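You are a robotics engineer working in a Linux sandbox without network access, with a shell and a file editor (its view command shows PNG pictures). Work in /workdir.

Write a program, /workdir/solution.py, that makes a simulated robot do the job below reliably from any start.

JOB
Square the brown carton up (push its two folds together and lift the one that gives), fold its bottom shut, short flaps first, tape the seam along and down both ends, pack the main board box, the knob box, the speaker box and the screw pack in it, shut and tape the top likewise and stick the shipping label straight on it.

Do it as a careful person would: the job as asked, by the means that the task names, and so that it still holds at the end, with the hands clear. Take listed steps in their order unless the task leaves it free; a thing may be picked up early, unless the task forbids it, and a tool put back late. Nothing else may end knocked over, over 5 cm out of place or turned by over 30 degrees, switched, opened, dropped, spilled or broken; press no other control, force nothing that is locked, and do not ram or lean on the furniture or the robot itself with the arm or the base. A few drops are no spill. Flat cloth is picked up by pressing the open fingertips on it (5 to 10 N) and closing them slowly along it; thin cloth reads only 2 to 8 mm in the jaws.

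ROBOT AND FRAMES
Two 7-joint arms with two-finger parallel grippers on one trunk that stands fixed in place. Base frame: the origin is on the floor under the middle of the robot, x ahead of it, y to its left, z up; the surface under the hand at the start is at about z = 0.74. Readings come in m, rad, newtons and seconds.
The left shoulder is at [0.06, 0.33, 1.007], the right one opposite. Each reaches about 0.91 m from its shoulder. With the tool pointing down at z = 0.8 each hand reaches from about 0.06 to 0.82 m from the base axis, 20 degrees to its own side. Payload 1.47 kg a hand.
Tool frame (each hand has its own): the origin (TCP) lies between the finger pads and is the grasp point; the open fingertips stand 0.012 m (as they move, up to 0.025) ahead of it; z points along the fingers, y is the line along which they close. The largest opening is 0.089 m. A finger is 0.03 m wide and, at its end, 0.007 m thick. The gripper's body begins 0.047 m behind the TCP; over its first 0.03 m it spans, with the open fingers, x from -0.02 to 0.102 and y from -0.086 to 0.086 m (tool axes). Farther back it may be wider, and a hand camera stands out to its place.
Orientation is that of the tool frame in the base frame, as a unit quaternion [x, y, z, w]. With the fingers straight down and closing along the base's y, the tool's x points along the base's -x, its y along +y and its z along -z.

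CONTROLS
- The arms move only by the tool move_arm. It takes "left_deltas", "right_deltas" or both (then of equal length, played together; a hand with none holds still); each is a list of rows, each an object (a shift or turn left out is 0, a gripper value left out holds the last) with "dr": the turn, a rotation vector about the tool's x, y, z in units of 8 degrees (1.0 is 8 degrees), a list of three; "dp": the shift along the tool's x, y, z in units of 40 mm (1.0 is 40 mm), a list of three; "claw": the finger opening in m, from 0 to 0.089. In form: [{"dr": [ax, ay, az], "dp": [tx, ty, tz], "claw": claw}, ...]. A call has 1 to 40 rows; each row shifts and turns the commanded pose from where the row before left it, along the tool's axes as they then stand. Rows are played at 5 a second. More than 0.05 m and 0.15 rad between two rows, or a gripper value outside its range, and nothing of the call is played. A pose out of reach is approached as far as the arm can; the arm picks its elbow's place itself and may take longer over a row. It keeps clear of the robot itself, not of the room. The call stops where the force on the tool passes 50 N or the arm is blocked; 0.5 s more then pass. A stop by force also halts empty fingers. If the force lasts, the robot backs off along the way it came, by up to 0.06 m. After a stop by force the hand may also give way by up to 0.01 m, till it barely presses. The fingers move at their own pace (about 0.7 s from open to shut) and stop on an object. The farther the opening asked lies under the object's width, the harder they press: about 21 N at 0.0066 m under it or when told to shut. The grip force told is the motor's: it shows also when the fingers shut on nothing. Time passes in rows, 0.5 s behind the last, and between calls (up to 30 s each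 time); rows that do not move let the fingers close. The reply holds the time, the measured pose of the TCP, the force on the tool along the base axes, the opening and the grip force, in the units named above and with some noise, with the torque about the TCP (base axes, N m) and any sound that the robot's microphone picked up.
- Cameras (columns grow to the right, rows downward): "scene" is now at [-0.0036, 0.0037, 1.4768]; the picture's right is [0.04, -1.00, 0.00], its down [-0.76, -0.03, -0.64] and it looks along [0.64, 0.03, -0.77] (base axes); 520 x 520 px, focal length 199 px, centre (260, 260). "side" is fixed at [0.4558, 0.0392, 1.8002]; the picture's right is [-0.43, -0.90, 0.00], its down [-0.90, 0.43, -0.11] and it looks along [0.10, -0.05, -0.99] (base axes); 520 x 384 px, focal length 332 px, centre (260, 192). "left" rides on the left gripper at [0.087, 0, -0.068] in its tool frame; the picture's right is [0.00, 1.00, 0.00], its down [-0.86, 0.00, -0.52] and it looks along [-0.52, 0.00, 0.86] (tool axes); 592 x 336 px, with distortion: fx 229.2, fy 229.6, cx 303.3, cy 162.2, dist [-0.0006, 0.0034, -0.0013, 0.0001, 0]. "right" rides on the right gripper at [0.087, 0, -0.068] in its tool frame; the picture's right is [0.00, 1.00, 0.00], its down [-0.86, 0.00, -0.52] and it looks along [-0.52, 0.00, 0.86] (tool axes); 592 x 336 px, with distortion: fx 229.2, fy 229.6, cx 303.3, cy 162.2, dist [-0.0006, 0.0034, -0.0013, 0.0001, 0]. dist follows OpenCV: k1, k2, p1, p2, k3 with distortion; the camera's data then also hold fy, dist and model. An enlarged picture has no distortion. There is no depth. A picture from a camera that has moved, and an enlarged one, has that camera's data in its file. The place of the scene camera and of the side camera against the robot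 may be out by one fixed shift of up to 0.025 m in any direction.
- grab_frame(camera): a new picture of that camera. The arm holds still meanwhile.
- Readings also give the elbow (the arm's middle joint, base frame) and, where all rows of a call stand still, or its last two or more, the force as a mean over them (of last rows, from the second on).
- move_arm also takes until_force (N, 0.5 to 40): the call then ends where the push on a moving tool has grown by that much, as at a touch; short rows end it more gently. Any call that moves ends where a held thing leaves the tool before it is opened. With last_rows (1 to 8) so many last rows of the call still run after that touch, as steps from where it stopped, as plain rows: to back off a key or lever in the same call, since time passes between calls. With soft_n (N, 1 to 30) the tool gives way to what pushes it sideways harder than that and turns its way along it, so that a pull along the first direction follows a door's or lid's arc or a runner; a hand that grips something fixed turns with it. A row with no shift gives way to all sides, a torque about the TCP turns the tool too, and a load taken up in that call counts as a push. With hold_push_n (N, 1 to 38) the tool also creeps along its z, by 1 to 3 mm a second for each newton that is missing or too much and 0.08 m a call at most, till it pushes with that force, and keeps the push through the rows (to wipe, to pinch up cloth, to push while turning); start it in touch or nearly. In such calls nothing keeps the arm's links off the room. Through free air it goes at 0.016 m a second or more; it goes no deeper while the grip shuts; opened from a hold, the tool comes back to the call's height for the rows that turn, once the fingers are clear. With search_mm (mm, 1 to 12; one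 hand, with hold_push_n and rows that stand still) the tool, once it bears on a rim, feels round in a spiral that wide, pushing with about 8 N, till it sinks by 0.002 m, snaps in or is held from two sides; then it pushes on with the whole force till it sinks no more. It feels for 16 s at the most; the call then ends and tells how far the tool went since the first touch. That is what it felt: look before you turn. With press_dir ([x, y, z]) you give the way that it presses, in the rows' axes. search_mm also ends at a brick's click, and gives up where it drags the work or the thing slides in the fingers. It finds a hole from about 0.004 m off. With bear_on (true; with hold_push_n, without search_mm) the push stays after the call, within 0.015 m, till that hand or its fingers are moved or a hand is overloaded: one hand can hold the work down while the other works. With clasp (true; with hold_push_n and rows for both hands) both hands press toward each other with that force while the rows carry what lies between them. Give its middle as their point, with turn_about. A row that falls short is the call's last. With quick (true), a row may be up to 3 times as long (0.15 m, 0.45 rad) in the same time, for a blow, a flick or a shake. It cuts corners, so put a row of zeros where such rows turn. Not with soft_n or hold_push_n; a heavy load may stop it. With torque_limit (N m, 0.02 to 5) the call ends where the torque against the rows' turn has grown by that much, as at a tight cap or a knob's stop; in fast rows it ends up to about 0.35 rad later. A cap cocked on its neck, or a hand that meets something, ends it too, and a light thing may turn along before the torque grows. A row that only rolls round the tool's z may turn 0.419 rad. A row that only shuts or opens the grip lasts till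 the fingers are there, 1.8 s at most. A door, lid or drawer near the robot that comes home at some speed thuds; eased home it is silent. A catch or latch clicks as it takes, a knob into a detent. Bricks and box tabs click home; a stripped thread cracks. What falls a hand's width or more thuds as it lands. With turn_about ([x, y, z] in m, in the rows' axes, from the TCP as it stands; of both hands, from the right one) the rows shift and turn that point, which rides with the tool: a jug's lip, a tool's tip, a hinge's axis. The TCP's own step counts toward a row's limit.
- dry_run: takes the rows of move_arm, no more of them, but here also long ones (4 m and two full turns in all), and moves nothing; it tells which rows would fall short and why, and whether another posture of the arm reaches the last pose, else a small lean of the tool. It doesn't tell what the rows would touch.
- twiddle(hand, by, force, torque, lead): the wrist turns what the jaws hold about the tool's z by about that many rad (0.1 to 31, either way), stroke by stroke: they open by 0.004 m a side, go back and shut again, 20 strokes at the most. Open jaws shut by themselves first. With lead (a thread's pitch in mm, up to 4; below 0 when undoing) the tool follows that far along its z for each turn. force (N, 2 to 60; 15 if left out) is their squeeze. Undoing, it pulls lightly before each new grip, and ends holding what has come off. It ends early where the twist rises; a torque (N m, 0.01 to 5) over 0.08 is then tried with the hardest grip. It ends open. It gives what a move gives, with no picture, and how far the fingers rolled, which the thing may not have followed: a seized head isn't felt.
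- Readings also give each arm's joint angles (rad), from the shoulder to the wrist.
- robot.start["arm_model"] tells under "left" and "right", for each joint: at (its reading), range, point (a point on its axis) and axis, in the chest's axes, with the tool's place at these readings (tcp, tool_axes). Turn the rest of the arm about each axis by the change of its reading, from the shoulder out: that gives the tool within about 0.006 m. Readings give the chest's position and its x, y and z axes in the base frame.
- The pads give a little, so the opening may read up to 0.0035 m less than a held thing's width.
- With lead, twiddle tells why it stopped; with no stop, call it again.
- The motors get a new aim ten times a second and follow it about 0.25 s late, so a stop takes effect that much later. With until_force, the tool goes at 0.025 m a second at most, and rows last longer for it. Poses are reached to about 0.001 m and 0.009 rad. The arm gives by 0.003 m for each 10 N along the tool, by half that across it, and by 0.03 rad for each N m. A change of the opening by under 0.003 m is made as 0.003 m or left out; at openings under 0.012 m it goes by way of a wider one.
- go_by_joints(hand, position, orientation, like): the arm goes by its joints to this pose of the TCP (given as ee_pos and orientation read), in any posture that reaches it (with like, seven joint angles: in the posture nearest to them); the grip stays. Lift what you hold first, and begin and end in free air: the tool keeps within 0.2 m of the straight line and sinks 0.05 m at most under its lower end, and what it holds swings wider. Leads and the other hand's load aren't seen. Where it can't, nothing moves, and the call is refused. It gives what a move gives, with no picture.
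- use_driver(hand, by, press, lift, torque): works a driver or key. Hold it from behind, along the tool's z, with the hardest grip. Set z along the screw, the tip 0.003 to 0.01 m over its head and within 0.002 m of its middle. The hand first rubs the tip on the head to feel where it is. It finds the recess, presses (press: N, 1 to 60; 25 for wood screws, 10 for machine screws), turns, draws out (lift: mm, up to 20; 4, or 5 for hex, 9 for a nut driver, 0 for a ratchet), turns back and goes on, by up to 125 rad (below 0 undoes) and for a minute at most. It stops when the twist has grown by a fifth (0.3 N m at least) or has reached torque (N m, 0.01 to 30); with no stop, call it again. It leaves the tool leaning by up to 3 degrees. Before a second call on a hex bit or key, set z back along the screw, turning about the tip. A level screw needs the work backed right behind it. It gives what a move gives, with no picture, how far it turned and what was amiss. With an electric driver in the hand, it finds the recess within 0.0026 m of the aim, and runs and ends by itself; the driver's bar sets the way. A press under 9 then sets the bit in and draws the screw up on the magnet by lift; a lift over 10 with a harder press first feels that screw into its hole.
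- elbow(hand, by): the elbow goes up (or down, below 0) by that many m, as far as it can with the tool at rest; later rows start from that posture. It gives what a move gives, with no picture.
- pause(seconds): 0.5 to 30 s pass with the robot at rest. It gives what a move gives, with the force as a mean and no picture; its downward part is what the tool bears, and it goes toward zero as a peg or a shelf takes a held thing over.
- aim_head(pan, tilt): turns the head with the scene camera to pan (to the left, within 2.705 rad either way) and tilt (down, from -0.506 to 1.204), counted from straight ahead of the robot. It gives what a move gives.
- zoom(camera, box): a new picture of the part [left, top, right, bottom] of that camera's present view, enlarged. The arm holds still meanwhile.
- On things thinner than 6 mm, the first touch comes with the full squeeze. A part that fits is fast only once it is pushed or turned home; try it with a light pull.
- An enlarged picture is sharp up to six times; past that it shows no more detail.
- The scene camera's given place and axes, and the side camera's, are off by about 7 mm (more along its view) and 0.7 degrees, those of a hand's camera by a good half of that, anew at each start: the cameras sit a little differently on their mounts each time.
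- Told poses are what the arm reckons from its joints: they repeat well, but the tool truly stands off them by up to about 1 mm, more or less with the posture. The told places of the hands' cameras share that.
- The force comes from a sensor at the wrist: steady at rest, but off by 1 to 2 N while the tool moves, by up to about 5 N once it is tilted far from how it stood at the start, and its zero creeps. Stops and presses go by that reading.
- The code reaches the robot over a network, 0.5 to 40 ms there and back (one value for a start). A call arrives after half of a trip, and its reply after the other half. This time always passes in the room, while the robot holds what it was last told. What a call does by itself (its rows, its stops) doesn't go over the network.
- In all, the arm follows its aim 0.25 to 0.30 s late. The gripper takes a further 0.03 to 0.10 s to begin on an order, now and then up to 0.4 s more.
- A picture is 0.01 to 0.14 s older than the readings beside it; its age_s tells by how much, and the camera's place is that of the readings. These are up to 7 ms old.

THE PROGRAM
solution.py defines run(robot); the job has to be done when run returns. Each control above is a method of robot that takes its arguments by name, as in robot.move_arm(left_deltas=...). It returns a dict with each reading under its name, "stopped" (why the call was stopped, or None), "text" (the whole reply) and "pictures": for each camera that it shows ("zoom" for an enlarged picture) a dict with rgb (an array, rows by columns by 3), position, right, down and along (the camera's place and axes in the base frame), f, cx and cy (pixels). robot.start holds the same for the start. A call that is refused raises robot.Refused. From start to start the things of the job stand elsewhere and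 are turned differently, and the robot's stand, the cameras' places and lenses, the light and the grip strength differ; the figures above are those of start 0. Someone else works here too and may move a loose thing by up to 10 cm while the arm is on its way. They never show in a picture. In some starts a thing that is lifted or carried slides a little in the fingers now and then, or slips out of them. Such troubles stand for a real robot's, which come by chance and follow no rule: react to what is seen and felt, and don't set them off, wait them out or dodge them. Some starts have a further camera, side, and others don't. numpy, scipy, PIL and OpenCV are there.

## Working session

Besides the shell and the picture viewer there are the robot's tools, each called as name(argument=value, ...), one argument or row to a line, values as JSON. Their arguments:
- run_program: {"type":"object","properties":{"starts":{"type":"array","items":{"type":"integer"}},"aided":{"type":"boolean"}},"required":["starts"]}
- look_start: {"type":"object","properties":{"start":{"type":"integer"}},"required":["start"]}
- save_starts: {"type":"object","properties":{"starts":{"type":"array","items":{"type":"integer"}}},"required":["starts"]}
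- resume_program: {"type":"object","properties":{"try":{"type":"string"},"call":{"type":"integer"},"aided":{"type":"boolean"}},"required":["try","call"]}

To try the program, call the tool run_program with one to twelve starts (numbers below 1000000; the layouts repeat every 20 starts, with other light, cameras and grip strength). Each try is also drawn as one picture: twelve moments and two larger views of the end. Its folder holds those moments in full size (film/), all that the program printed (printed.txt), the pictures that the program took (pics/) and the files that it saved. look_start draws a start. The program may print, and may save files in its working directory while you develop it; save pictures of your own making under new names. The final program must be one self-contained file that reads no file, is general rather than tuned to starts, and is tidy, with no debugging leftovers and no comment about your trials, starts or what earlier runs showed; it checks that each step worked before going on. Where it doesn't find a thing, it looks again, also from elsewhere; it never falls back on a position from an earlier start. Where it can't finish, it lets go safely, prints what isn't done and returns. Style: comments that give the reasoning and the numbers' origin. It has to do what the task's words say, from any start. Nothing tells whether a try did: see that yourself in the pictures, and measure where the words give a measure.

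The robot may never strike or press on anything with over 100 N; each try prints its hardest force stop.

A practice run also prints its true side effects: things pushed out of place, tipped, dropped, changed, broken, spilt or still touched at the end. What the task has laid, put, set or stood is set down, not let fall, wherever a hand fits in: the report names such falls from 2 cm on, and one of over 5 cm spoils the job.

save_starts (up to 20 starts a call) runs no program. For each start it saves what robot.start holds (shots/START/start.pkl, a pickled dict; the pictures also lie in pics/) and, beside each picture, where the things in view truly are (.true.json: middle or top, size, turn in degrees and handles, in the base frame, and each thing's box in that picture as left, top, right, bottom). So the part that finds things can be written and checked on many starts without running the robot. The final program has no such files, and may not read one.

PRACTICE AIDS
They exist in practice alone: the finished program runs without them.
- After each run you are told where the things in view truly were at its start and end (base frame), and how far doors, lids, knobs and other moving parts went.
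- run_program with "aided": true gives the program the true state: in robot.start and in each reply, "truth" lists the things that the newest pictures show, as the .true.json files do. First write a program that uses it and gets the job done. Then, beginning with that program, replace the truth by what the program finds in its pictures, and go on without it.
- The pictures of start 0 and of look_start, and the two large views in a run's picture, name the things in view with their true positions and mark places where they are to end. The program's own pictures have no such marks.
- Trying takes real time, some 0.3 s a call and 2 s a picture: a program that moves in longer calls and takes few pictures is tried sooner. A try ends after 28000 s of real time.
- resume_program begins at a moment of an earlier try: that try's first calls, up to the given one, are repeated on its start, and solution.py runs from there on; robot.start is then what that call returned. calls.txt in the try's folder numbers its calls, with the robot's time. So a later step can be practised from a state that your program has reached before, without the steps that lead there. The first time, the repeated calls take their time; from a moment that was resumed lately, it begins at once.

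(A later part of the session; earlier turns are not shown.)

run_program(
  starts=[0,6,14,17],
  aided=true,
)

```text
start 0: the program crashed; ended at 12 s after 7 calls; force stops 0; side effects: none; picture: runs/029_start0/film.png
truly, at the start (base frame, m): brown carton middle [0.543, -0.144, 0.742], turned -80.0 degrees; main board box middle [0.538, 0.083, 0.753], turned -99.0 degrees; brown carton inside top [0.501, -0.151, 0.833], turned -80.0 degrees; knob box middle [0.495, 0.215, 0.754], turned 154.0 degrees; speaker box middle [0.635, 0.261, 0.755], turned -141.0 degrees; screw pack middle [0.806, -0.064, 0.756], turned -28.0 degrees; shipping label middle [0.742, 0.205, 0.815], turned -94.0 degrees; brown carton left bottom flap middle [0.45, -0.134, 0.749], turned to 0.0 degrees (shut 90.0, open 0.0); brown carton front bottom flap middle [0.45, -0.16, 0.742], turned to 0.0 degrees (shut 90.0, open 0.0); brown carton left wall middle [0.539, -0.119, 0.749], turned to 2.0 degrees (shut 90.0, open 0.0); brown carton back bottom flap middle [0.48, -0.337, 0.752], turned to 0.0 degrees (shut 90.0, open 0.0); brown carton back wall middle [0.573, -0.322, 0.752], turned to 178.0 degrees (shut 90.0, open 0.0); brown carton left top flap middle [0.627, -0.105, 0.749], turned to 0.0 degrees (shut 90.0, open 0.0); brown carton front top flap middle [0.636, -0.129, 0.742], turned to 0.0 degrees (shut 90.0, open 0.0); brown carton back top flap middle [0.665, -0.306, 0.752], turned to 0.0 degrees (shut 90.0, open 0.0); label feeder middle [0.768, 0.203, 0.777], turned -94.0 degrees
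truly, at the end (base frame, m): brown carton middle [0.543, -0.144, 0.742], turned -80.0 degrees; main board box middle [0.538, 0.083, 0.753], turned -99.0 degrees; brown carton inside top [0.501, -0.151, 0.833], turned -80.0 degrees; knob box middle [0.495, 0.215, 0.754], turned 154.0 degrees; speaker box middle [0.635, 0.261, 0.755], turned -141.0 degrees; screw pack middle [0.806, -0.064, 0.756], turned -28.0 degrees; shipping label middle [0.742, 0.205, 0.815], turned -94.0 degrees; brown carton back bottom flap middle [0.48, -0.337, 0.752], turned to 0.0 degrees (shut 90.0, open 0.0); brown carton right bottom flap middle [0.488, -0.361, 0.745], turned to -0.0 degrees (shut 90.0, open 0.0); brown carton back wall middle [0.573, -0.322, 0.752], turned to 178.0 degrees (shut 90.0, open 0.0)
truly, parts that move: brown carton left bottom flap turns from 90 (shut) to 0 (open) degrees: 0 at the start, 0 to 0 on the way, 0 at the end; brown carton front bottom flap turns from 90 (shut) to 0 (open) degrees: 0 at the start, 0 to 0 on the way, 0 at the end; brown carton left wall turns from 90 (shut) to 0 (open) degrees: 2 at the start, 2 to 2 on the way, 2 at the end; brown carton back bottom flap turns from 90 (shut) to 0 (open) degrees: 0 at the start, 0 to 0 on the way, 0 at the end; brown carton back wall turns from 90 (shut) to 0 (open) degrees: 178 at the start, 178 to 178 on the way, 178 at the end; brown carton left top flap turns from 90 (shut) to 0 (open) degrees: 0 at the start, 0 to 0 on the way, 0 at the end; brown carton front top flap turns from 90 (shut) to 0 (open) degrees: 0 at the start, 0 to 0 on the way, 0 at the end; brown carton back top flap turns from 90 (shut) to 0 (open) degrees: 0 at the start, 0 to 0 on the way, 0 at the end
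Traceback (most recent call last):
  File "solution.py", line 446, in run
    b.reach(hand, pose); keep('cal' + hand, b.call('grab_frame', camera=hand))
    ~~~~~~~^^^^^^^^^^^^
  File "solution.py", line 380, in reach
    self.sync(hand)
    ~~~~~~~~~^^^^^^
  File "solution.py", line 258, in sync
    self.aim[hand] = self.pose(hand)
                     ~~~~~~~~~^^^^^^
  File "solution.py", line 245, in pose
    return Pose(vec(*self.last[hand + '_ee_pos']), Rotation.from_quat(self.last[hand + '_orientation']).as_matrix())
                     ~~~~~~~~~^^^^^^^^^^^^^^^^^^
KeyError: 'right_ee_pos'

start 6: the program crashed; ended at 12 s after 7 calls; force stops 0; side effects: none; picture: runs/029_start6/film.png
truly, at the start (base frame, m): brown carton middle [0.565, -0.2, 0.742], turned -90.0 degrees; main board box middle [0.556, 0.012, 0.753], turned -115.0 degrees; brown carton inside top [0.523, -0.2, 0.833], turned -90.0 degrees; knob box middle [0.413, -0.016, 0.754], turned 176.0 degrees; speaker box middle [0.653, 0.169, 0.755], turned 11.0 degrees; screw pack middle [0.578, 0.17, 0.756], turned 109.0 degrees; shipping label middle [0.685, 0.04, 0.815], turned -90.0 degrees; brown carton left bottom flap middle [0.475, -0.175, 0.749], turned to 0.0 degrees (shut 90.0, open 0.0); brown carton front bottom flap middle [0.471, -0.2, 0.742], turned to 0.0 degrees (shut 90.0, open 0.0); brown carton back bottom flap middle [0.471, -0.38, 0.752], turned to 0.0 degrees (shut 90.0, open 0.0); brown carton left wall middle [0.565, -0.175, 0.749], turned to 2.0 degrees (shut 90.0, open 0.0); brown carton back wall middle [0.565, -0.38, 0.752], turned to 178.0 degrees (shut 90.0, open 0.0); brown carton left top flap middle [0.655, -0.175, 0.749], turned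 to 0.0 degrees (shut 90.0, open 0.0); brown carton front top flap middle [0.659, -0.2, 0.742], turned to 0.0 degrees (shut 90.0, open 0.0)
truly, at the end (base frame, m): brown carton middle [0.565, -0.2, 0.742], turned -90.0 degrees; main board box middle [0.556, 0.012, 0.753], turned -115.0 degrees; brown carton inside top [0.523, -0.2, 0.833], turned -90.0 degrees; knob box middle [0.413, -0.016, 0.754], turned 176.0 degrees; speaker box middle [0.653, 0.169, 0.755], turned 11.0 degrees; screw pack middle [0.578, 0.17, 0.756], turned 109.0 degrees; shipping label middle [0.685, 0.04, 0.815], turned -90.0 degrees; brown carton back bottom flap middle [0.471, -0.38, 0.752], turned to 0.0 degrees (shut 90.0, open 0.0); brown carton right bottom flap middle [0.475, -0.405, 0.745], turned to -0.0 degrees (shut 90.0, open 0.0); brown carton back wall middle [0.565, -0.38, 0.752], turned to 178.0 degrees (shut 90.0, open 0.0); blue tape gun middle [0.589, -0.626, 0.769], turned 10.0 degrees
truly, parts that move: brown carton left bottom flap turns from 90 (shut) to 0 (open) degrees: 0 at the start, 0 to 0 on the way, 0 at the end; brown carton front bottom flap turns from 90 (shut) to 0 (open) degrees: 0 at the start, 0 to 0 on the way, 0 at the end; brown carton back bottom flap turns from 90 (shut) to 0 (open) degrees: 0 at the start, 0 to 0 on the way, 0 at the end; brown carton left wall turns from 90 (shut) to 0 (open) degrees: 2 at the start, 2 to 2 on the way, 2 at the end; brown carton back wall turns from 90 (shut) to 0 (open) degrees: 178 at the start, 178 to 178 on the way, 178 at the end; brown carton left top flap turns from 90 (shut) to 0 (open) degrees: 0 at the start, 0 to 0 on the way, 0 at the end; brown carton front top flap turns from 90 (shut) to 0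 (open) degrees: 0 at the start, 0 to 0 on the way, 0 at the end; brown carton right bottom flap turns from 90 (shut) to 0 (open) degrees: -0 at the start, -0 to -0 on the way, -0 at the end
Traceback (most recent call last):
  File "solution.py", line 446, in run
    b.reach(hand, pose); keep('cal' + hand, b.call('grab_frame', camera=hand))
    ~~~~~~~^^^^^^^^^^^^
  File "solution.py", line 380, in reach
    self.sync(hand)
    ~~~~~~~~~^^^^^^
  File "solution.py", line 258, in sync
    self.aim[hand] = self.pose(hand)
                     ~~~~~~~~~^^^^^^
  File "solution.py", line 245, in pose
    return Pose(vec(*self.last[hand + '_ee_pos']), Rotation.from_quat(self.last[hand + '_orientation']).as_matrix())
                     ~~~~~~~~~^^^^^^^^^^^^^^^^^^
KeyError: 'right_ee_pos'

start 14: the program crashed; ended at 12 s after 7 calls; force stops 0; side effects: none; picture: runs/029_start14/film.png
truly, at the start (base frame, m): brown carton middle [0.537, -0.222, 0.742], turned -84.0 degrees; main board box middle [0.588, 0.084, 0.753], turned 103.0 degrees; brown carton inside top [0.495, -0.226, 0.833], turned -84.0 degrees; knob box middle [0.786, 0.145, 0.754], turned 144.0 degrees; speaker box middle [0.553, 0.203, 0.755], turned 44.0 degrees; screw pack middle [0.639, -0.029, 0.756], turned -130.0 degrees; shipping label middle [0.753, -0.007, 0.815], turned -110.0 degrees; brown carton left bottom flap middle [0.445, -0.206, 0.749], turned to 0.0 degrees (shut 90.0, open 0.0); brown carton front bottom flap middle [0.444, -0.232, 0.742], turned to 0.0 degrees (shut 90.0, open 0.0); brown carton left wall middle [0.534, -0.197, 0.749], turned to 2.0 degrees (shut 90.0, open 0.0); brown carton back bottom flap middle [0.462, -0.411, 0.752], turned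 to 0.0 degrees (shut 90.0, open 0.0); brown carton left top flap middle [0.624, -0.188, 0.749], turned to 0.0 degrees (shut 90.0, open 0.0); brown carton back wall middle [0.555, -0.401, 0.752], turned to 178.0 degrees (shut 90.0, open 0.0); brown carton front top flap middle [0.63, -0.212, 0.742], turned to 0.0 degrees (shut 90.0, open 0.0); brown carton back top flap middle [0.649, -0.391, 0.752], turned to 0.0 degrees (shut 90.0, open 0.0)
truly, at the end (base frame, m): brown carton middle [0.537, -0.222, 0.742], turned -84.0 degrees; main board box middle [0.588, 0.084, 0.753], turned 103.0 degrees; brown carton inside top [0.495, -0.226, 0.833], turned -84.0 degrees; knob box middle [0.786, 0.145, 0.754], turned 144.0 degrees; speaker box middle [0.553, 0.203, 0.755], turned 44.0 degrees; screw pack middle [0.639, -0.029, 0.756], turned -130.0 degrees; shipping label middle [0.753, -0.007, 0.815], turned -110.0 degrees; brown carton back bottom flap middle [0.462, -0.411, 0.752], turned to 0.0 degrees (shut 90.0, open 0.0); brown carton right bottom flap middle [0.469, -0.435, 0.745], turned to -0.0 degrees (shut 90.0, open 0.0); brown carton back wall middle [0.555, -0.401, 0.752], turned to 178.0 degrees (shut 90.0, open 0.0); brown carton front bottom flap middle [0.444, -0.232, 0.742], turned to 0.0 degrees (shut 90.0, open 0.0)
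truly, parts that move: brown carton left bottom flap turns from 90 (shut) to 0 (open) degrees: 0 at the start, 0 to 0 on the way, 0 at the end; brown carton front bottom flap turns from 90 (shut) to 0 (open) degrees: 0 at the start, 0 to 0 on the way, 0 at the end; brown carton left wall turns from 90 (shut) to 0 (open) degrees: 2 at the start, 2 to 2 on the way, 2 at the end; brown carton back bottom flap turns from 90 (shut) to 0 (open) degrees: 0 at the start, 0 to 0 on the way, 0 at the end; brown carton left top flap turns from 90 (shut) to 0 (open) degrees: 0 at the start, 0 to 0 on the way, 0 at the end; brown carton back wall turns from 90 (shut) to 0 (open) degrees: 178 at the start, 178 to 178 on the way, 178 at the end; brown carton front top flap turns from 90 (shut) to 0 (open) degrees: 0 at the start, 0 to 0 on the way, 0 at the end; brown carton back top flap turns from 90 (shut) to 0 (open) degrees: 0 at the start, 0 to 0 on the way, 0 at the end
Traceback (most recent call last):
  File "solution.py", line 446, in run
    b.reach(hand, pose); keep('cal' + hand, b.call('grab_frame', camera=hand))
    ~~~~~~~^^^^^^^^^^^^
  File "solution.py", line 380, in reach
    self.sync(hand)
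    ~~~~~~~~~^^^^^^
  File "solution.py", line 258, in sync
    self.aim[hand] = self.pose(hand)
                     ~~~~~~~~~^^^^^^
  File "solution.py", line 245, in pose
    return Pose(vec(*self.last[hand + '_ee_pos']), Rotation.from_quat(self.last[hand + '_orientation']).as_matrix())
                     ~~~~~~~~~^^^^^^^^^^^^^^^^^^
KeyError: 'right_ee_pos'

start 17: the program crashed; ended at 12 s after 6 calls; force stops 0; side effects: none; picture: runs/029_start17/film.png
truly, at the start (base frame, m): main board box middle [0.491, -0.037, 0.753], turned 79.0 degrees; brown carton inside top [0.523, -0.2, 0.833], turned -90.0 degrees; knob box middle [0.451, 0.16, 0.754], turned -43.0 degrees; speaker box middle [0.681, 0.157, 0.755], turned 16.0 degrees; screw pack middle [0.611, 0.179, 0.756], turned -7.0 degrees; shipping label middle [0.685, 0.04, 0.815], turned -90.0 degrees; pad board middle [0.64, 0.745, 0.747], turned -90.0 degrees; brown carton left bottom flap middle [0.475, -0.175, 0.749], turned to 0.0 degrees (shut 90.0, open 0.0); brown carton front bottom flap middle [0.471, -0.2, 0.742], turned to 0.0 degrees (shut 90.0, open 0.0); brown carton back bottom flap middle [0.471, -0.38, 0.752], turned to 0.0 degrees (shut 90.0, open 0.0); end bar middle [0.67, 0.817, 0.763], turned -90.0 degrees; brown carton left wall middle [0.565, -0.175, 0.749], turned to 2.0 degrees (shut 90.0, open 0.0); brown carton back wall middle [0.565, -0.38, 0.752], turned to 178.0 degrees (shut 90.0, open 0.0); brown carton left top flap middle [0.655, -0.175, 0.749], turned to 0.0 degrees (shut 90.0, open 0.0); brown carton front top flap middle [0.659, -0.2, 0.742], turned to 0.0 degrees (shut 90.0, open 0.0); brown carton back top flap middle [0.659,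 -0.38, 0.752], turned to 0.0 degrees (shut 90.0, open 0.0)
truly, at the end (base frame, m): brown carton middle [0.565, -0.2, 0.742], turned -90.0 degrees; main board box middle [0.491, -0.037, 0.753], turned 79.0 degrees; brown carton inside top [0.523, -0.2, 0.833], turned -90.0 degrees; knob box middle [0.451, 0.16, 0.754], turned -43.0 degrees; speaker box middle [0.681, 0.157, 0.755], turned 16.0 degrees; screw pack middle [0.611, 0.179, 0.756], turned -7.0 degrees; shipping label middle [0.685, 0.04, 0.815], turned -90.0 degrees; brown carton back bottom flap middle [0.471, -0.38, 0.752], turned to 0.0 degrees (shut 90.0, open 0.0); brown carton right bottom flap middle [0.475, -0.405, 0.745], turned to -0.0 degrees (shut 90.0, open 0.0); brown carton back wall middle [0.565, -0.38, 0.752], turned to 178.0 degrees (shut 90.0, open 0.0); blue tape gun middle [0.589, -0.626, 0.769], turned 10.0 degrees
truly, parts that move: brown carton left bottom flap turns from 90 (shut) to 0 (open) degrees: 0 at the start, 0 to 0 on the way, 0 at the end; brown carton front bottom flap turns from 90 (shut) to 0 (open) degrees: 0 at the start, 0 to 0 on the way, 0 at the end; brown carton back bottom flap turns from 90 (shut) to 0 (open) degrees: 0 at the start, 0 to 0 on the way, 0 at the end; brown carton left wall turns from 90 (shut) to 0 (open) degrees: 2 at the start, 2 to 2 on the way, 2 at the end; brown carton back wall turns from 90 (shut) to 0 (open) degrees: 178 at the start, 178 to 178 on the way, 178 at the end; brown carton left top flap turns from 90 (shut) to 0 (open) degrees: 0 at the start, 0 to 0 on the way, 0 at the end; brown carton front top flap turns from 90 (shut) to 0 (open) degrees: 0 at the start, 0 to 0 on the way, 0 at the end; brown carton back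 top flap turns from 90 (shut) to 0 (open) degrees: 0 at the start, 0 to 0 on the way, 0 at the end
Traceback (most recent call last):
  File "solution.py", line 443, in run
    c = T['brown carton']; ex = heading(c['yaw'] + 90); ey = np.cross(Z, ex); o = vec(*c['centre'][:2], TABLE) - ey * 0.09
        ~^^^^^^^^^^^^^^^^
KeyError: 'brown carton'
```

```bash
cd /workdir; for d in $(ls -d runs/* | tail -4); do echo $d; cut -c1-200 $d/log.txt; cat $d/printed.txt | tail -5; done
```

```text
runs/029_start0
   !! call 2 move_arm ["left joints allow a turn about the tool's z of: [4.014, -4.887]"]
   !! call 3 move_arm ["right joints allow a turn about the tool's z of: [3.491, -4.014]"]
                     ~~~~~~~~~^^^^^^
  File "solution.py", line 245, in pose
    return Pose(vec(*self.last[hand + '_ee_pos']), Rotation.from_quat(self.last[hand + '_orientation']).as_matrix())
                     ~~~~~~~~~^^^^^^^^^^^^^^^^^^
KeyError: 'right_ee_pos'
runs/029_start14
   !! call 2 move_arm ["left joints allow a turn about the tool's z of: [4.014, -3.665]"]
   !! call 3 move_arm ["right joints allow a turn about the tool's z of: [3.665, -4.014]"]
                     ~~~~~~~~~^^^^^^
  File "solution.py", line 245, in pose
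    return Pose(vec(*self.last[hand + '_ee_pos']), Rotation.from_quat(self.last[hand + '_orientation']).as_matrix())
                     ~~~~~~~~~^^^^^^^^^^^^^^^^^^
KeyError: 'right_ee_pos'
runs/029_start17
   !! call 2 move_arm ["left joints allow a turn about the tool's z of: [4.014, -3.665]"]
   !! call 3 move_arm ["right joints allow a turn about the tool's z of: [3.491, -4.014]"]
  File "solution.py", line 443, in run
    c = T['brown carton']; ex = heading(c['yaw'] + 90); ey = np.cross(Z, ex); o = vec(*c['centre'][:2], TABLE) - ey * 0.09
        ~^^^^^^^^^^^^^^^^
KeyError: 'brown carton'
runs/029_start6
   !! call 2 move_arm ["left joints allow a turn about the tool's z of: [4.014, -3.665]"]
   !! call 3 move_arm ["right joints allow a turn about the tool's z of: [3.665, -4.014]"]
                     ~~~~~~~~~^^^^^^
  File "solution.py", line 245, in pose
    return Pose(vec(*self.last[hand + '_ee_pos']), Rotation.from_quat(self.last[hand + '_orientation']).as_matrix())
                     ~~~~~~~~~^^^^^^^^^^^^^^^^^^
KeyError: 'right_ee_pos'
```

run_program(
  starts=[0,13,14],
  aided=true,
)

```text
start 0: the program ran to its end; ended at 41 s after 28 calls; force stops 0; side effects: none; picture: runs/030_start0/film.png
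truly, at the start (base frame, m): brown carton middle [0.543, -0.144, 0.742], turned -80.0 degrees; main board box middle [0.538, 0.083, 0.753], turned -99.0 degrees; brown carton inside top [0.501, -0.151, 0.833], turned -80.0 degrees; knob box middle [0.495, 0.215, 0.754], turned 154.0 degrees; speaker box middle [0.635, 0.261, 0.755], turned -141.0 degrees; screw pack middle [0.806, -0.064, 0.756], turned -28.0 degrees; shipping label middle [0.742, 0.205, 0.815], turned -94.0 degrees; brown carton left bottom flap middle [0.45, -0.134, 0.749], turned to 0.0 degrees (shut 90.0, open 0.0); brown carton front bottom flap middle [0.45, -0.16, 0.742], turned to 0.0 degrees (shut 90.0, open 0.0); brown carton left wall middle [0.539, -0.119, 0.749], turned to 2.0 degrees (shut 90.0, open 0.0); brown carton back bottom flap middle [0.48, -0.337, 0.752], turned to 0.0 degrees (shut 90.0, open 0.0); brown carton back wall middle [0.573, -0.322, 0.752], turned to 178.0 degrees (shut 90.0, open 0.0); brown carton left top flap middle [0.627, -0.105, 0.749], turned to 0.0 degrees (shut 90.0, open 0.0); brown carton front top flap middle [0.636, -0.129, 0.742], turned to 0.0 degrees (shut 90.0, open 0.0); brown carton back top flap middle [0.665, -0.306, 0.752], turned to 0.0 degrees (shut 90.0, open 0.0); label feeder middle [0.768, 0.203, 0.777], turned -94.0 degrees
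truly, at the end (base frame, m): brown carton middle [0.543, -0.144, 0.742], turned -80.0 degrees; main board box middle [0.538, 0.083, 0.753], turned -99.0 degrees; brown carton inside top [0.501, -0.151, 0.833], turned -80.0 degrees; knob box middle [0.495, 0.215, 0.754], turned 154.0 degrees; speaker box middle [0.635, 0.261, 0.755], turned -141.0 degrees; screw pack middle [0.806, -0.064, 0.756], turned -28.0 degrees; shipping label middle [0.742, 0.205, 0.815], turned -94.0 degrees; label feeder middle [0.768, 0.203, 0.777], turned -94.0 degrees; brown carton left top flap middle [0.627, -0.105, 0.749], turned to 0.0 degrees (shut 90.0, open 0.0); brown carton back bottom flap middle [0.48, -0.337, 0.752], turned to 0.0 degrees (shut 90.0, open 0.0); brown carton right bottom flap middle [0.488, -0.361, 0.745], turned to -0.0 degrees (shut 90.0, open 0.0); brown carton front top flap middle [0.636, -0.129, 0.742], turned to 0.0 degrees (shut 90.0, open 0.0); foam bin middle [1.063, 0.27, 1.103], turned -90.0 degrees; brown carton left wall middle [0.539, -0.119, 0.749], turned to 2.0 degrees (shut 90.0, open 0.0); brown carton back wall middle [0.573, -0.322, 0.752], turned to 178.0 degrees (shut 90.0, open 0.0)
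truly, parts that move: brown carton left bottom flap turns from 90 (shut) to 0 (open) degrees: 0 at the start, 0 to 0 on the way, 0 at the end; brown carton front bottom flap turns from 90 (shut) to 0 (open) degrees: 0 at the start, 0 to 0 on the way, 0 at the end; brown carton left wall turns from 90 (shut) to 0 (open) degrees: 2 at the start, 2 to 2 on the way, 2 at the end; brown carton back bottom flap turns from 90 (shut) to 0 (open) degrees: 0 at the start, 0 to 0 on the way, 0 at the end; brown carton back wall turns from 90 (shut) to 0 (open) degrees: 178 at the start, 178 to 178 on the way, 178 at the end; brown carton left top flap turns from 90 (shut) to 0 (open) degrees: 0 at the start, 0 to 0 on the way, 0 at the end; brown carton front top flap turns from 90 (shut) to 0 (open) degrees: 0 at the start, 0 to 0 on the way, 0 at the end; brown carton back top flap turns from 90 (shut) to 0 (open) degrees: 0 at the start, 0 to 0 on the way, 0 at the end

start 13: the program ran to its end; ended at 44 s after 29 calls; force stops 0; side effects: none; picture: runs/030_start13/film.png
truly, at the start (base frame, m): brown carton middle [0.36, -0.083, 0.742], turned -93.0 degrees; main board box middle [0.417, 0.318, 0.753], turned -161.0 degrees; brown carton inside top [0.318, -0.081, 0.833], turned -93.0 degrees; knob box middle [0.304, 0.31, 0.754], turned 27.0 degrees; speaker box middle [0.422, 0.106, 0.755], turned 46.0 degrees; screw pack middle [0.331, 0.083, 0.756], turned 6.0 degrees; shipping label middle [0.505, 0.139, 0.815], turned -88.0 degrees; label feeder middle [0.531, 0.14, 0.777], turned -88.0 degrees; brown carton left wall middle [0.361, -0.058, 0.749], turned to 2.0 degrees (shut 90.0, open 0.0); brown carton left top flap middle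 [0.451, -0.062, 0.749], turned to 0.0 degrees (shut 90.0, open 0.0); brown carton front top flap middle [0.454, -0.088, 0.742], turned to 0.0 degrees (shut 90.0, open 0.0); brown carton left bottom flap middle [0.271, -0.053, 0.749], turned to 0.0 degrees (shut 90.0, open 0.0); brown carton front bottom flap middle [0.266, -0.078, 0.742], turned to 0.0 degrees (shut 90.0, open 0.0); brown carton back wall middle [0.351, -0.263, 0.752], turned to 178.0 degrees (shut 90.0, open 0.0); brown carton back top flap middle [0.445, -0.267, 0.752], turned to 0.0 degrees (shut 90.0, open 0.0); foam bin middle [0.863, 0.27, 1.103], turned -90.0 degrees
truly, at the end (base frame, m): brown carton middle [0.36, -0.083, 0.742], turned -93.0 degrees; main board box middle [0.417, 0.318, 0.753], turned -161.0 degrees; brown carton inside top [0.318, -0.081, 0.833], turned -93.0 degrees; knob box middle [0.304, 0.31, 0.754], turned 27.0 degrees; speaker box middle [0.422, 0.106, 0.755], turned 46.0 degrees; screw pack middle [0.331, 0.083, 0.756], turned 6.0 degrees; shipping label middle [0.505, 0.139, 0.815], turned -88.0 degrees; label feeder middle [0.531, 0.14, 0.777], turned -88.0 degrees; brown carton left top flap middle [0.451, -0.062, 0.749], turned to 0.0 degrees (shut 90.0, open 0.0); brown carton front top flap middle [0.454, -0.088, 0.742], turned to 0.0 degrees (shut 90.0, open 0.0); brown carton left wall middle [0.361, -0.058, 0.749], turned to 2.0 degrees (shut 90.0, open 0.0); blue tape gun middle [0.47, -0.523, 0.769], turned 20.0 degrees; brown carton left bottom flap middle [0.271, -0.053, 0.749], turned to 0.0 degrees (shut 90.0, open 0.0); brown carton front bottom flap middle [0.266, -0.078, 0.742], turned to 0.0 degrees (shut 90.0, open 0.0); brown carton right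 wall middle [0.35, -0.288, 0.745], turned to 2.0 degrees (shut 90.0, open 0.0); brown carton right top flap middle [0.439, -0.292, 0.745], turned to -0.0 degrees (shut 90.0, open 0.0)
truly, parts that move: brown carton left wall turns from 90 (shut) to 0 (open) degrees: 2 at the start, 2 to 2 on the way, 2 at the end; brown carton left top flap turns from 90 (shut) to 0 (open) degrees: 0 at the start, 0 to 0 on the way, 0 at the end; brown carton front top flap turns from 90 (shut) to 0 (open) degrees: 0 at the start, 0 to 0 on the way, 0 at the end; brown carton left bottom flap turns from 90 (shut) to 0 (open) degrees: 0 at the start, 0 to 0 on the way, 0 at the end; brown carton front bottom flap turns from 90 (shut) to 0 (open) degrees: 0 at the start, 0 to 0 on the way, 0 at the end; brown carton back wall turns from 90 (shut) to 0 (open) degrees: 178 at the start, 178 to 178 on the way, 178 at the end; brown carton back top flap turns from 90 (shut) to 0 (open) degrees: 0 at the start, 0 to 0 on the way, 0 at the end; brown carton back bottom flap turns from 90 (shut) to 0 (open) degrees: 0 at the start, 0 to 0 on the way, 0 at the end

start 14: the program ran to its end; ended at 43 s after 28 calls; force stops 0; side effects: none; picture: runs/030_start14/film.png
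truly, at the start (base frame, m): brown carton middle [0.537, -0.222, 0.742], turned -84.0 degrees; main board box middle [0.588, 0.084, 0.753], turned 103.0 degrees; brown carton inside top [0.495, -0.226, 0.833], turned -84.0 degrees; knob box middle [0.786, 0.145, 0.754], turned 144.0 degrees; speaker box middle [0.553, 0.203, 0.755], turned 44.0 degrees; screw pack middle [0.639, -0.029, 0.756], turned -130.0 degrees; shipping label middle [0.753, -0.007, 0.815], turned -110.0 degrees; brown carton left bottom flap middle [0.445, -0.206, 0.749], turned to 0.0 degrees (shut 90.0, open 0.0); brown carton front bottom flap middle [0.444, -0.232, 0.742], turned to 0.0 degrees (shut 90.0, open 0.0); brown carton left wall middle [0.534, -0.197, 0.749], turned to 2.0 degrees (shut 90.0, open 0.0); brown carton back bottom flap middle [0.462, -0.411, 0.752], turned to 0.0 degrees (shut 90.0, open 0.0); brown carton left top flap middle [0.624, -0.188, 0.749], turned to 0.0 degrees (shut 90.0, open 0.0); brown carton back wall middle [0.555, -0.401, 0.752], turned to 178.0 degrees (shut 90.0, open 0.0); brown carton front top flap middle [0.63, -0.212, 0.742], turned to 0.0 degrees (shut 90.0, open 0.0); brown carton back top flap middle [0.649, -0.391, 0.752], turned to 0.0 degrees (shut 90.0, open 0.0)
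truly, at the end (base frame, m): brown carton middle [0.537, -0.222, 0.742], turned -84.0 degrees; main board box middle [0.588, 0.084, 0.753], turned 103.0 degrees; brown carton inside top [0.495, -0.226, 0.833], turned -84.0 degrees; knob box middle [0.786, 0.145, 0.754], turned 144.0 degrees; speaker box middle [0.553, 0.203, 0.755], turned 44.0 degrees; screw pack middle [0.639, -0.029, 0.756], turned -130.0 degrees; shipping label middle [0.753, -0.007, 0.815], turned -110.0 degrees; label feeder middle [0.778, -0.016, 0.777], turned -110.0 degrees; brown carton left top flap middle [0.624, -0.188, 0.749], turned to 0.0 degrees (shut 90.0, open 0.0); brown carton front top flap middle [0.63, -0.212, 0.742], turned to 0.0 degrees (shut 90.0, open 0.0); brown carton left wall middle [0.534, -0.197, 0.749], turned to 2.0 degrees (shut 90.0, open 0.0); brown carton back bottom flap middle [0.462, -0.411, 0.752], turned to 0.0 degrees (shut 90.0, open 0.0); brown carton right bottom flap middle [0.469, -0.435, 0.745], turned to -0.0 degrees (shut 90.0, open 0.0); brown carton left bottom flap middle [0.445, -0.206, 0.749], turned to 0.0 degrees (shut 90.0, open 0.0); brown carton front bottom flap middle [0.444, -0.232, 0.742], turned to 0.0 degrees (shut 90.0, open 0.0); brown carton back wall middle [0.555, -0.401, 0.752], turned to 178.0 degrees (shut 90.0, open 0.0)
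truly, parts that move: brown carton left bottom flap turns from 90 (shut) to 0 (open) degrees: 0 at the start, 0 to 0 on the way, 0 at the end; brown carton front bottom flap turns from 90 (shut) to 0 (open) degrees: 0 at the start, 0 to 0 on the way, 0 at the end; brown carton left wall turns from 90 (shut) to 0 (open) degrees: 2 at the start, 2 to 2 on the way, 2 at the end; brown carton back bottom flap turns from 90 (shut) to 0 (open) degrees: 0 at the start, 0 to 0 on the way, 0 at the end; brown carton left top flap turns from 90 (shut) to 0 (open) degrees: 0 at the start, 0 to 0 on the way, 0 at the end; brown carton back wall turns from 90 (shut) to 0 (open) degrees: 178 at the start, 178 to 178 on the way, 178 at the end; brown carton front top flap turns from 90 (shut) to 0 (open) degrees: 0 at the start, 0 to 0 on the way, 0 at the end; brown carton back top flap turns from 90 (shut) to 0 (open) degrees: 0 at the start, 0 to 0 on the way, 0 at the end
```

```bash
cd /workdir; for d in $(ls -d runs/* | tail -3); do echo $d; cut -c1-200 $d/log.txt; cat $d/printed.txt | tail -5; done
```

```text
runs/030_start0
Fri Dec 25 11:45:43 2026
   joints right [-1.51  0.58  1.97  2.06 -0.54  1.36 -2.67] t=16
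   joints right [ 0.08 -0.5   0.14  2.72  0.12  0.38 -0.06] t=20
gun {'name': 'blue tape gun', 'centre': [0.67, -0.502, 0.769], 'size': [0.307, 0.125, 0.058], 'yaw': 31.0, 'tilt': 0, 'foot_top_z': [0.74, 0.798], 'handles': [[0.599, -0.566, 0.769]]}
   joints left [ 0.39  0.5   0.84  1.63 -0.98  1.2   1.7 ] t=31
   joints left [-0.81  0.09  1.09  2.24 -0.11  0.86  0.08] t=35
   joints left [-0.11  0.96  0.73  1.49 -1.51  0.33  1.  ] t=39
clock 41.4 real 89.99555659294128 Fri Dec 25 11:45:43 2026
runs/030_start13
Fri Dec 25 11:45:40 2026
   joints left [-0.14 -0.49 -0.24  2.11 -0.11  1.51 -0.34] t=5
   joints right [ 1.68 -1.22 -0.43  2.88 -0.95  1.5   1.67] t=21
   joints right [-0.01 -0.87 -0.61  2.81 -0.39  0.73 -0.23] t=24
gun {'name': 'blue tape gun', 'centre': [0.47, -0.523, 0.769], 'size': [0.307, 0.125, 0.058], 'yaw': 20.0, 'tilt': 0, 'foot_top_z': [0.74, 0.798], 'handles': [[0.389, -0.571, 0.769]]}
   joints left [-0.14  1.15  1.98  2.23 -1.47  1.89  2.06] t=31
   joints left [-0.   -0.26  0.03  2.57  0.01  0.83 -0.01] t=37
   joints left [ 1.23 -1.39 -1.01  2.81 -0.98  1.57  0.86] t=39
clock 44.4 real 95.21196866035461 Fri Dec 25 11:45:40 2026
runs/030_start14
Fri Dec 25 11:45:43 2026
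   joints right [-1.71  0.7   2.04  2.12 -0.62  1.42 -2.69] t=17
   joints right [ 0.01 -0.59  0.01  2.78  0.13  0.41 -0.19] t=21
gun {'name': 'blue tape gun', 'centre': [0.671, -0.614, 0.769], 'size': [0.307, 0.125, 0.058], 'yaw': 16.0, 'tilt': 0, 'foot_top_z': [0.74, 0.798], 'handles': [[0.585, -0.656, 0.769]]}
clock 42.5 real 87.91816115379333 Fri Dec 25 11:45:43 2026
```

```bash
cd /workdir && ls src dev runs | head -150
```

```text
dev:
base.py
common.py
e1.py
e10.py
e11.py
e12.py
e13.py
e14.py
e15.py
e16.py
e17.py
e18.py
e19.py
e2.py
e20.py
e21.py
e3.py
e4.py
e5.py
e6.py
e7.py
e8.py
e9.py
kin.py
kin_old.py
last.sh
lay.py
mk.sh
mont.py
pio.py
t1.py
t2.py
t3.py
t4.py
t5.py
t6.py
t7.py

runs:
002_start0
003_start15
004_start15
005_start10
006_start10
007_start5
008_start10
009_start10
010_start10
011_start10
012_start10
013_start10
014_start10
015_start10
016_start10
017_start10
018_start10
019_start10
020_start10
021_start10
022_start10
023_start10
024_start10
025_start10
026_start10
027_start10
028_start10
029_start0
029_start14
029_start17
029_start6
030_start0
030_start13
030_start14

src:
devlog.py
mk.sh
p1.py
p2.py
x1.py
```

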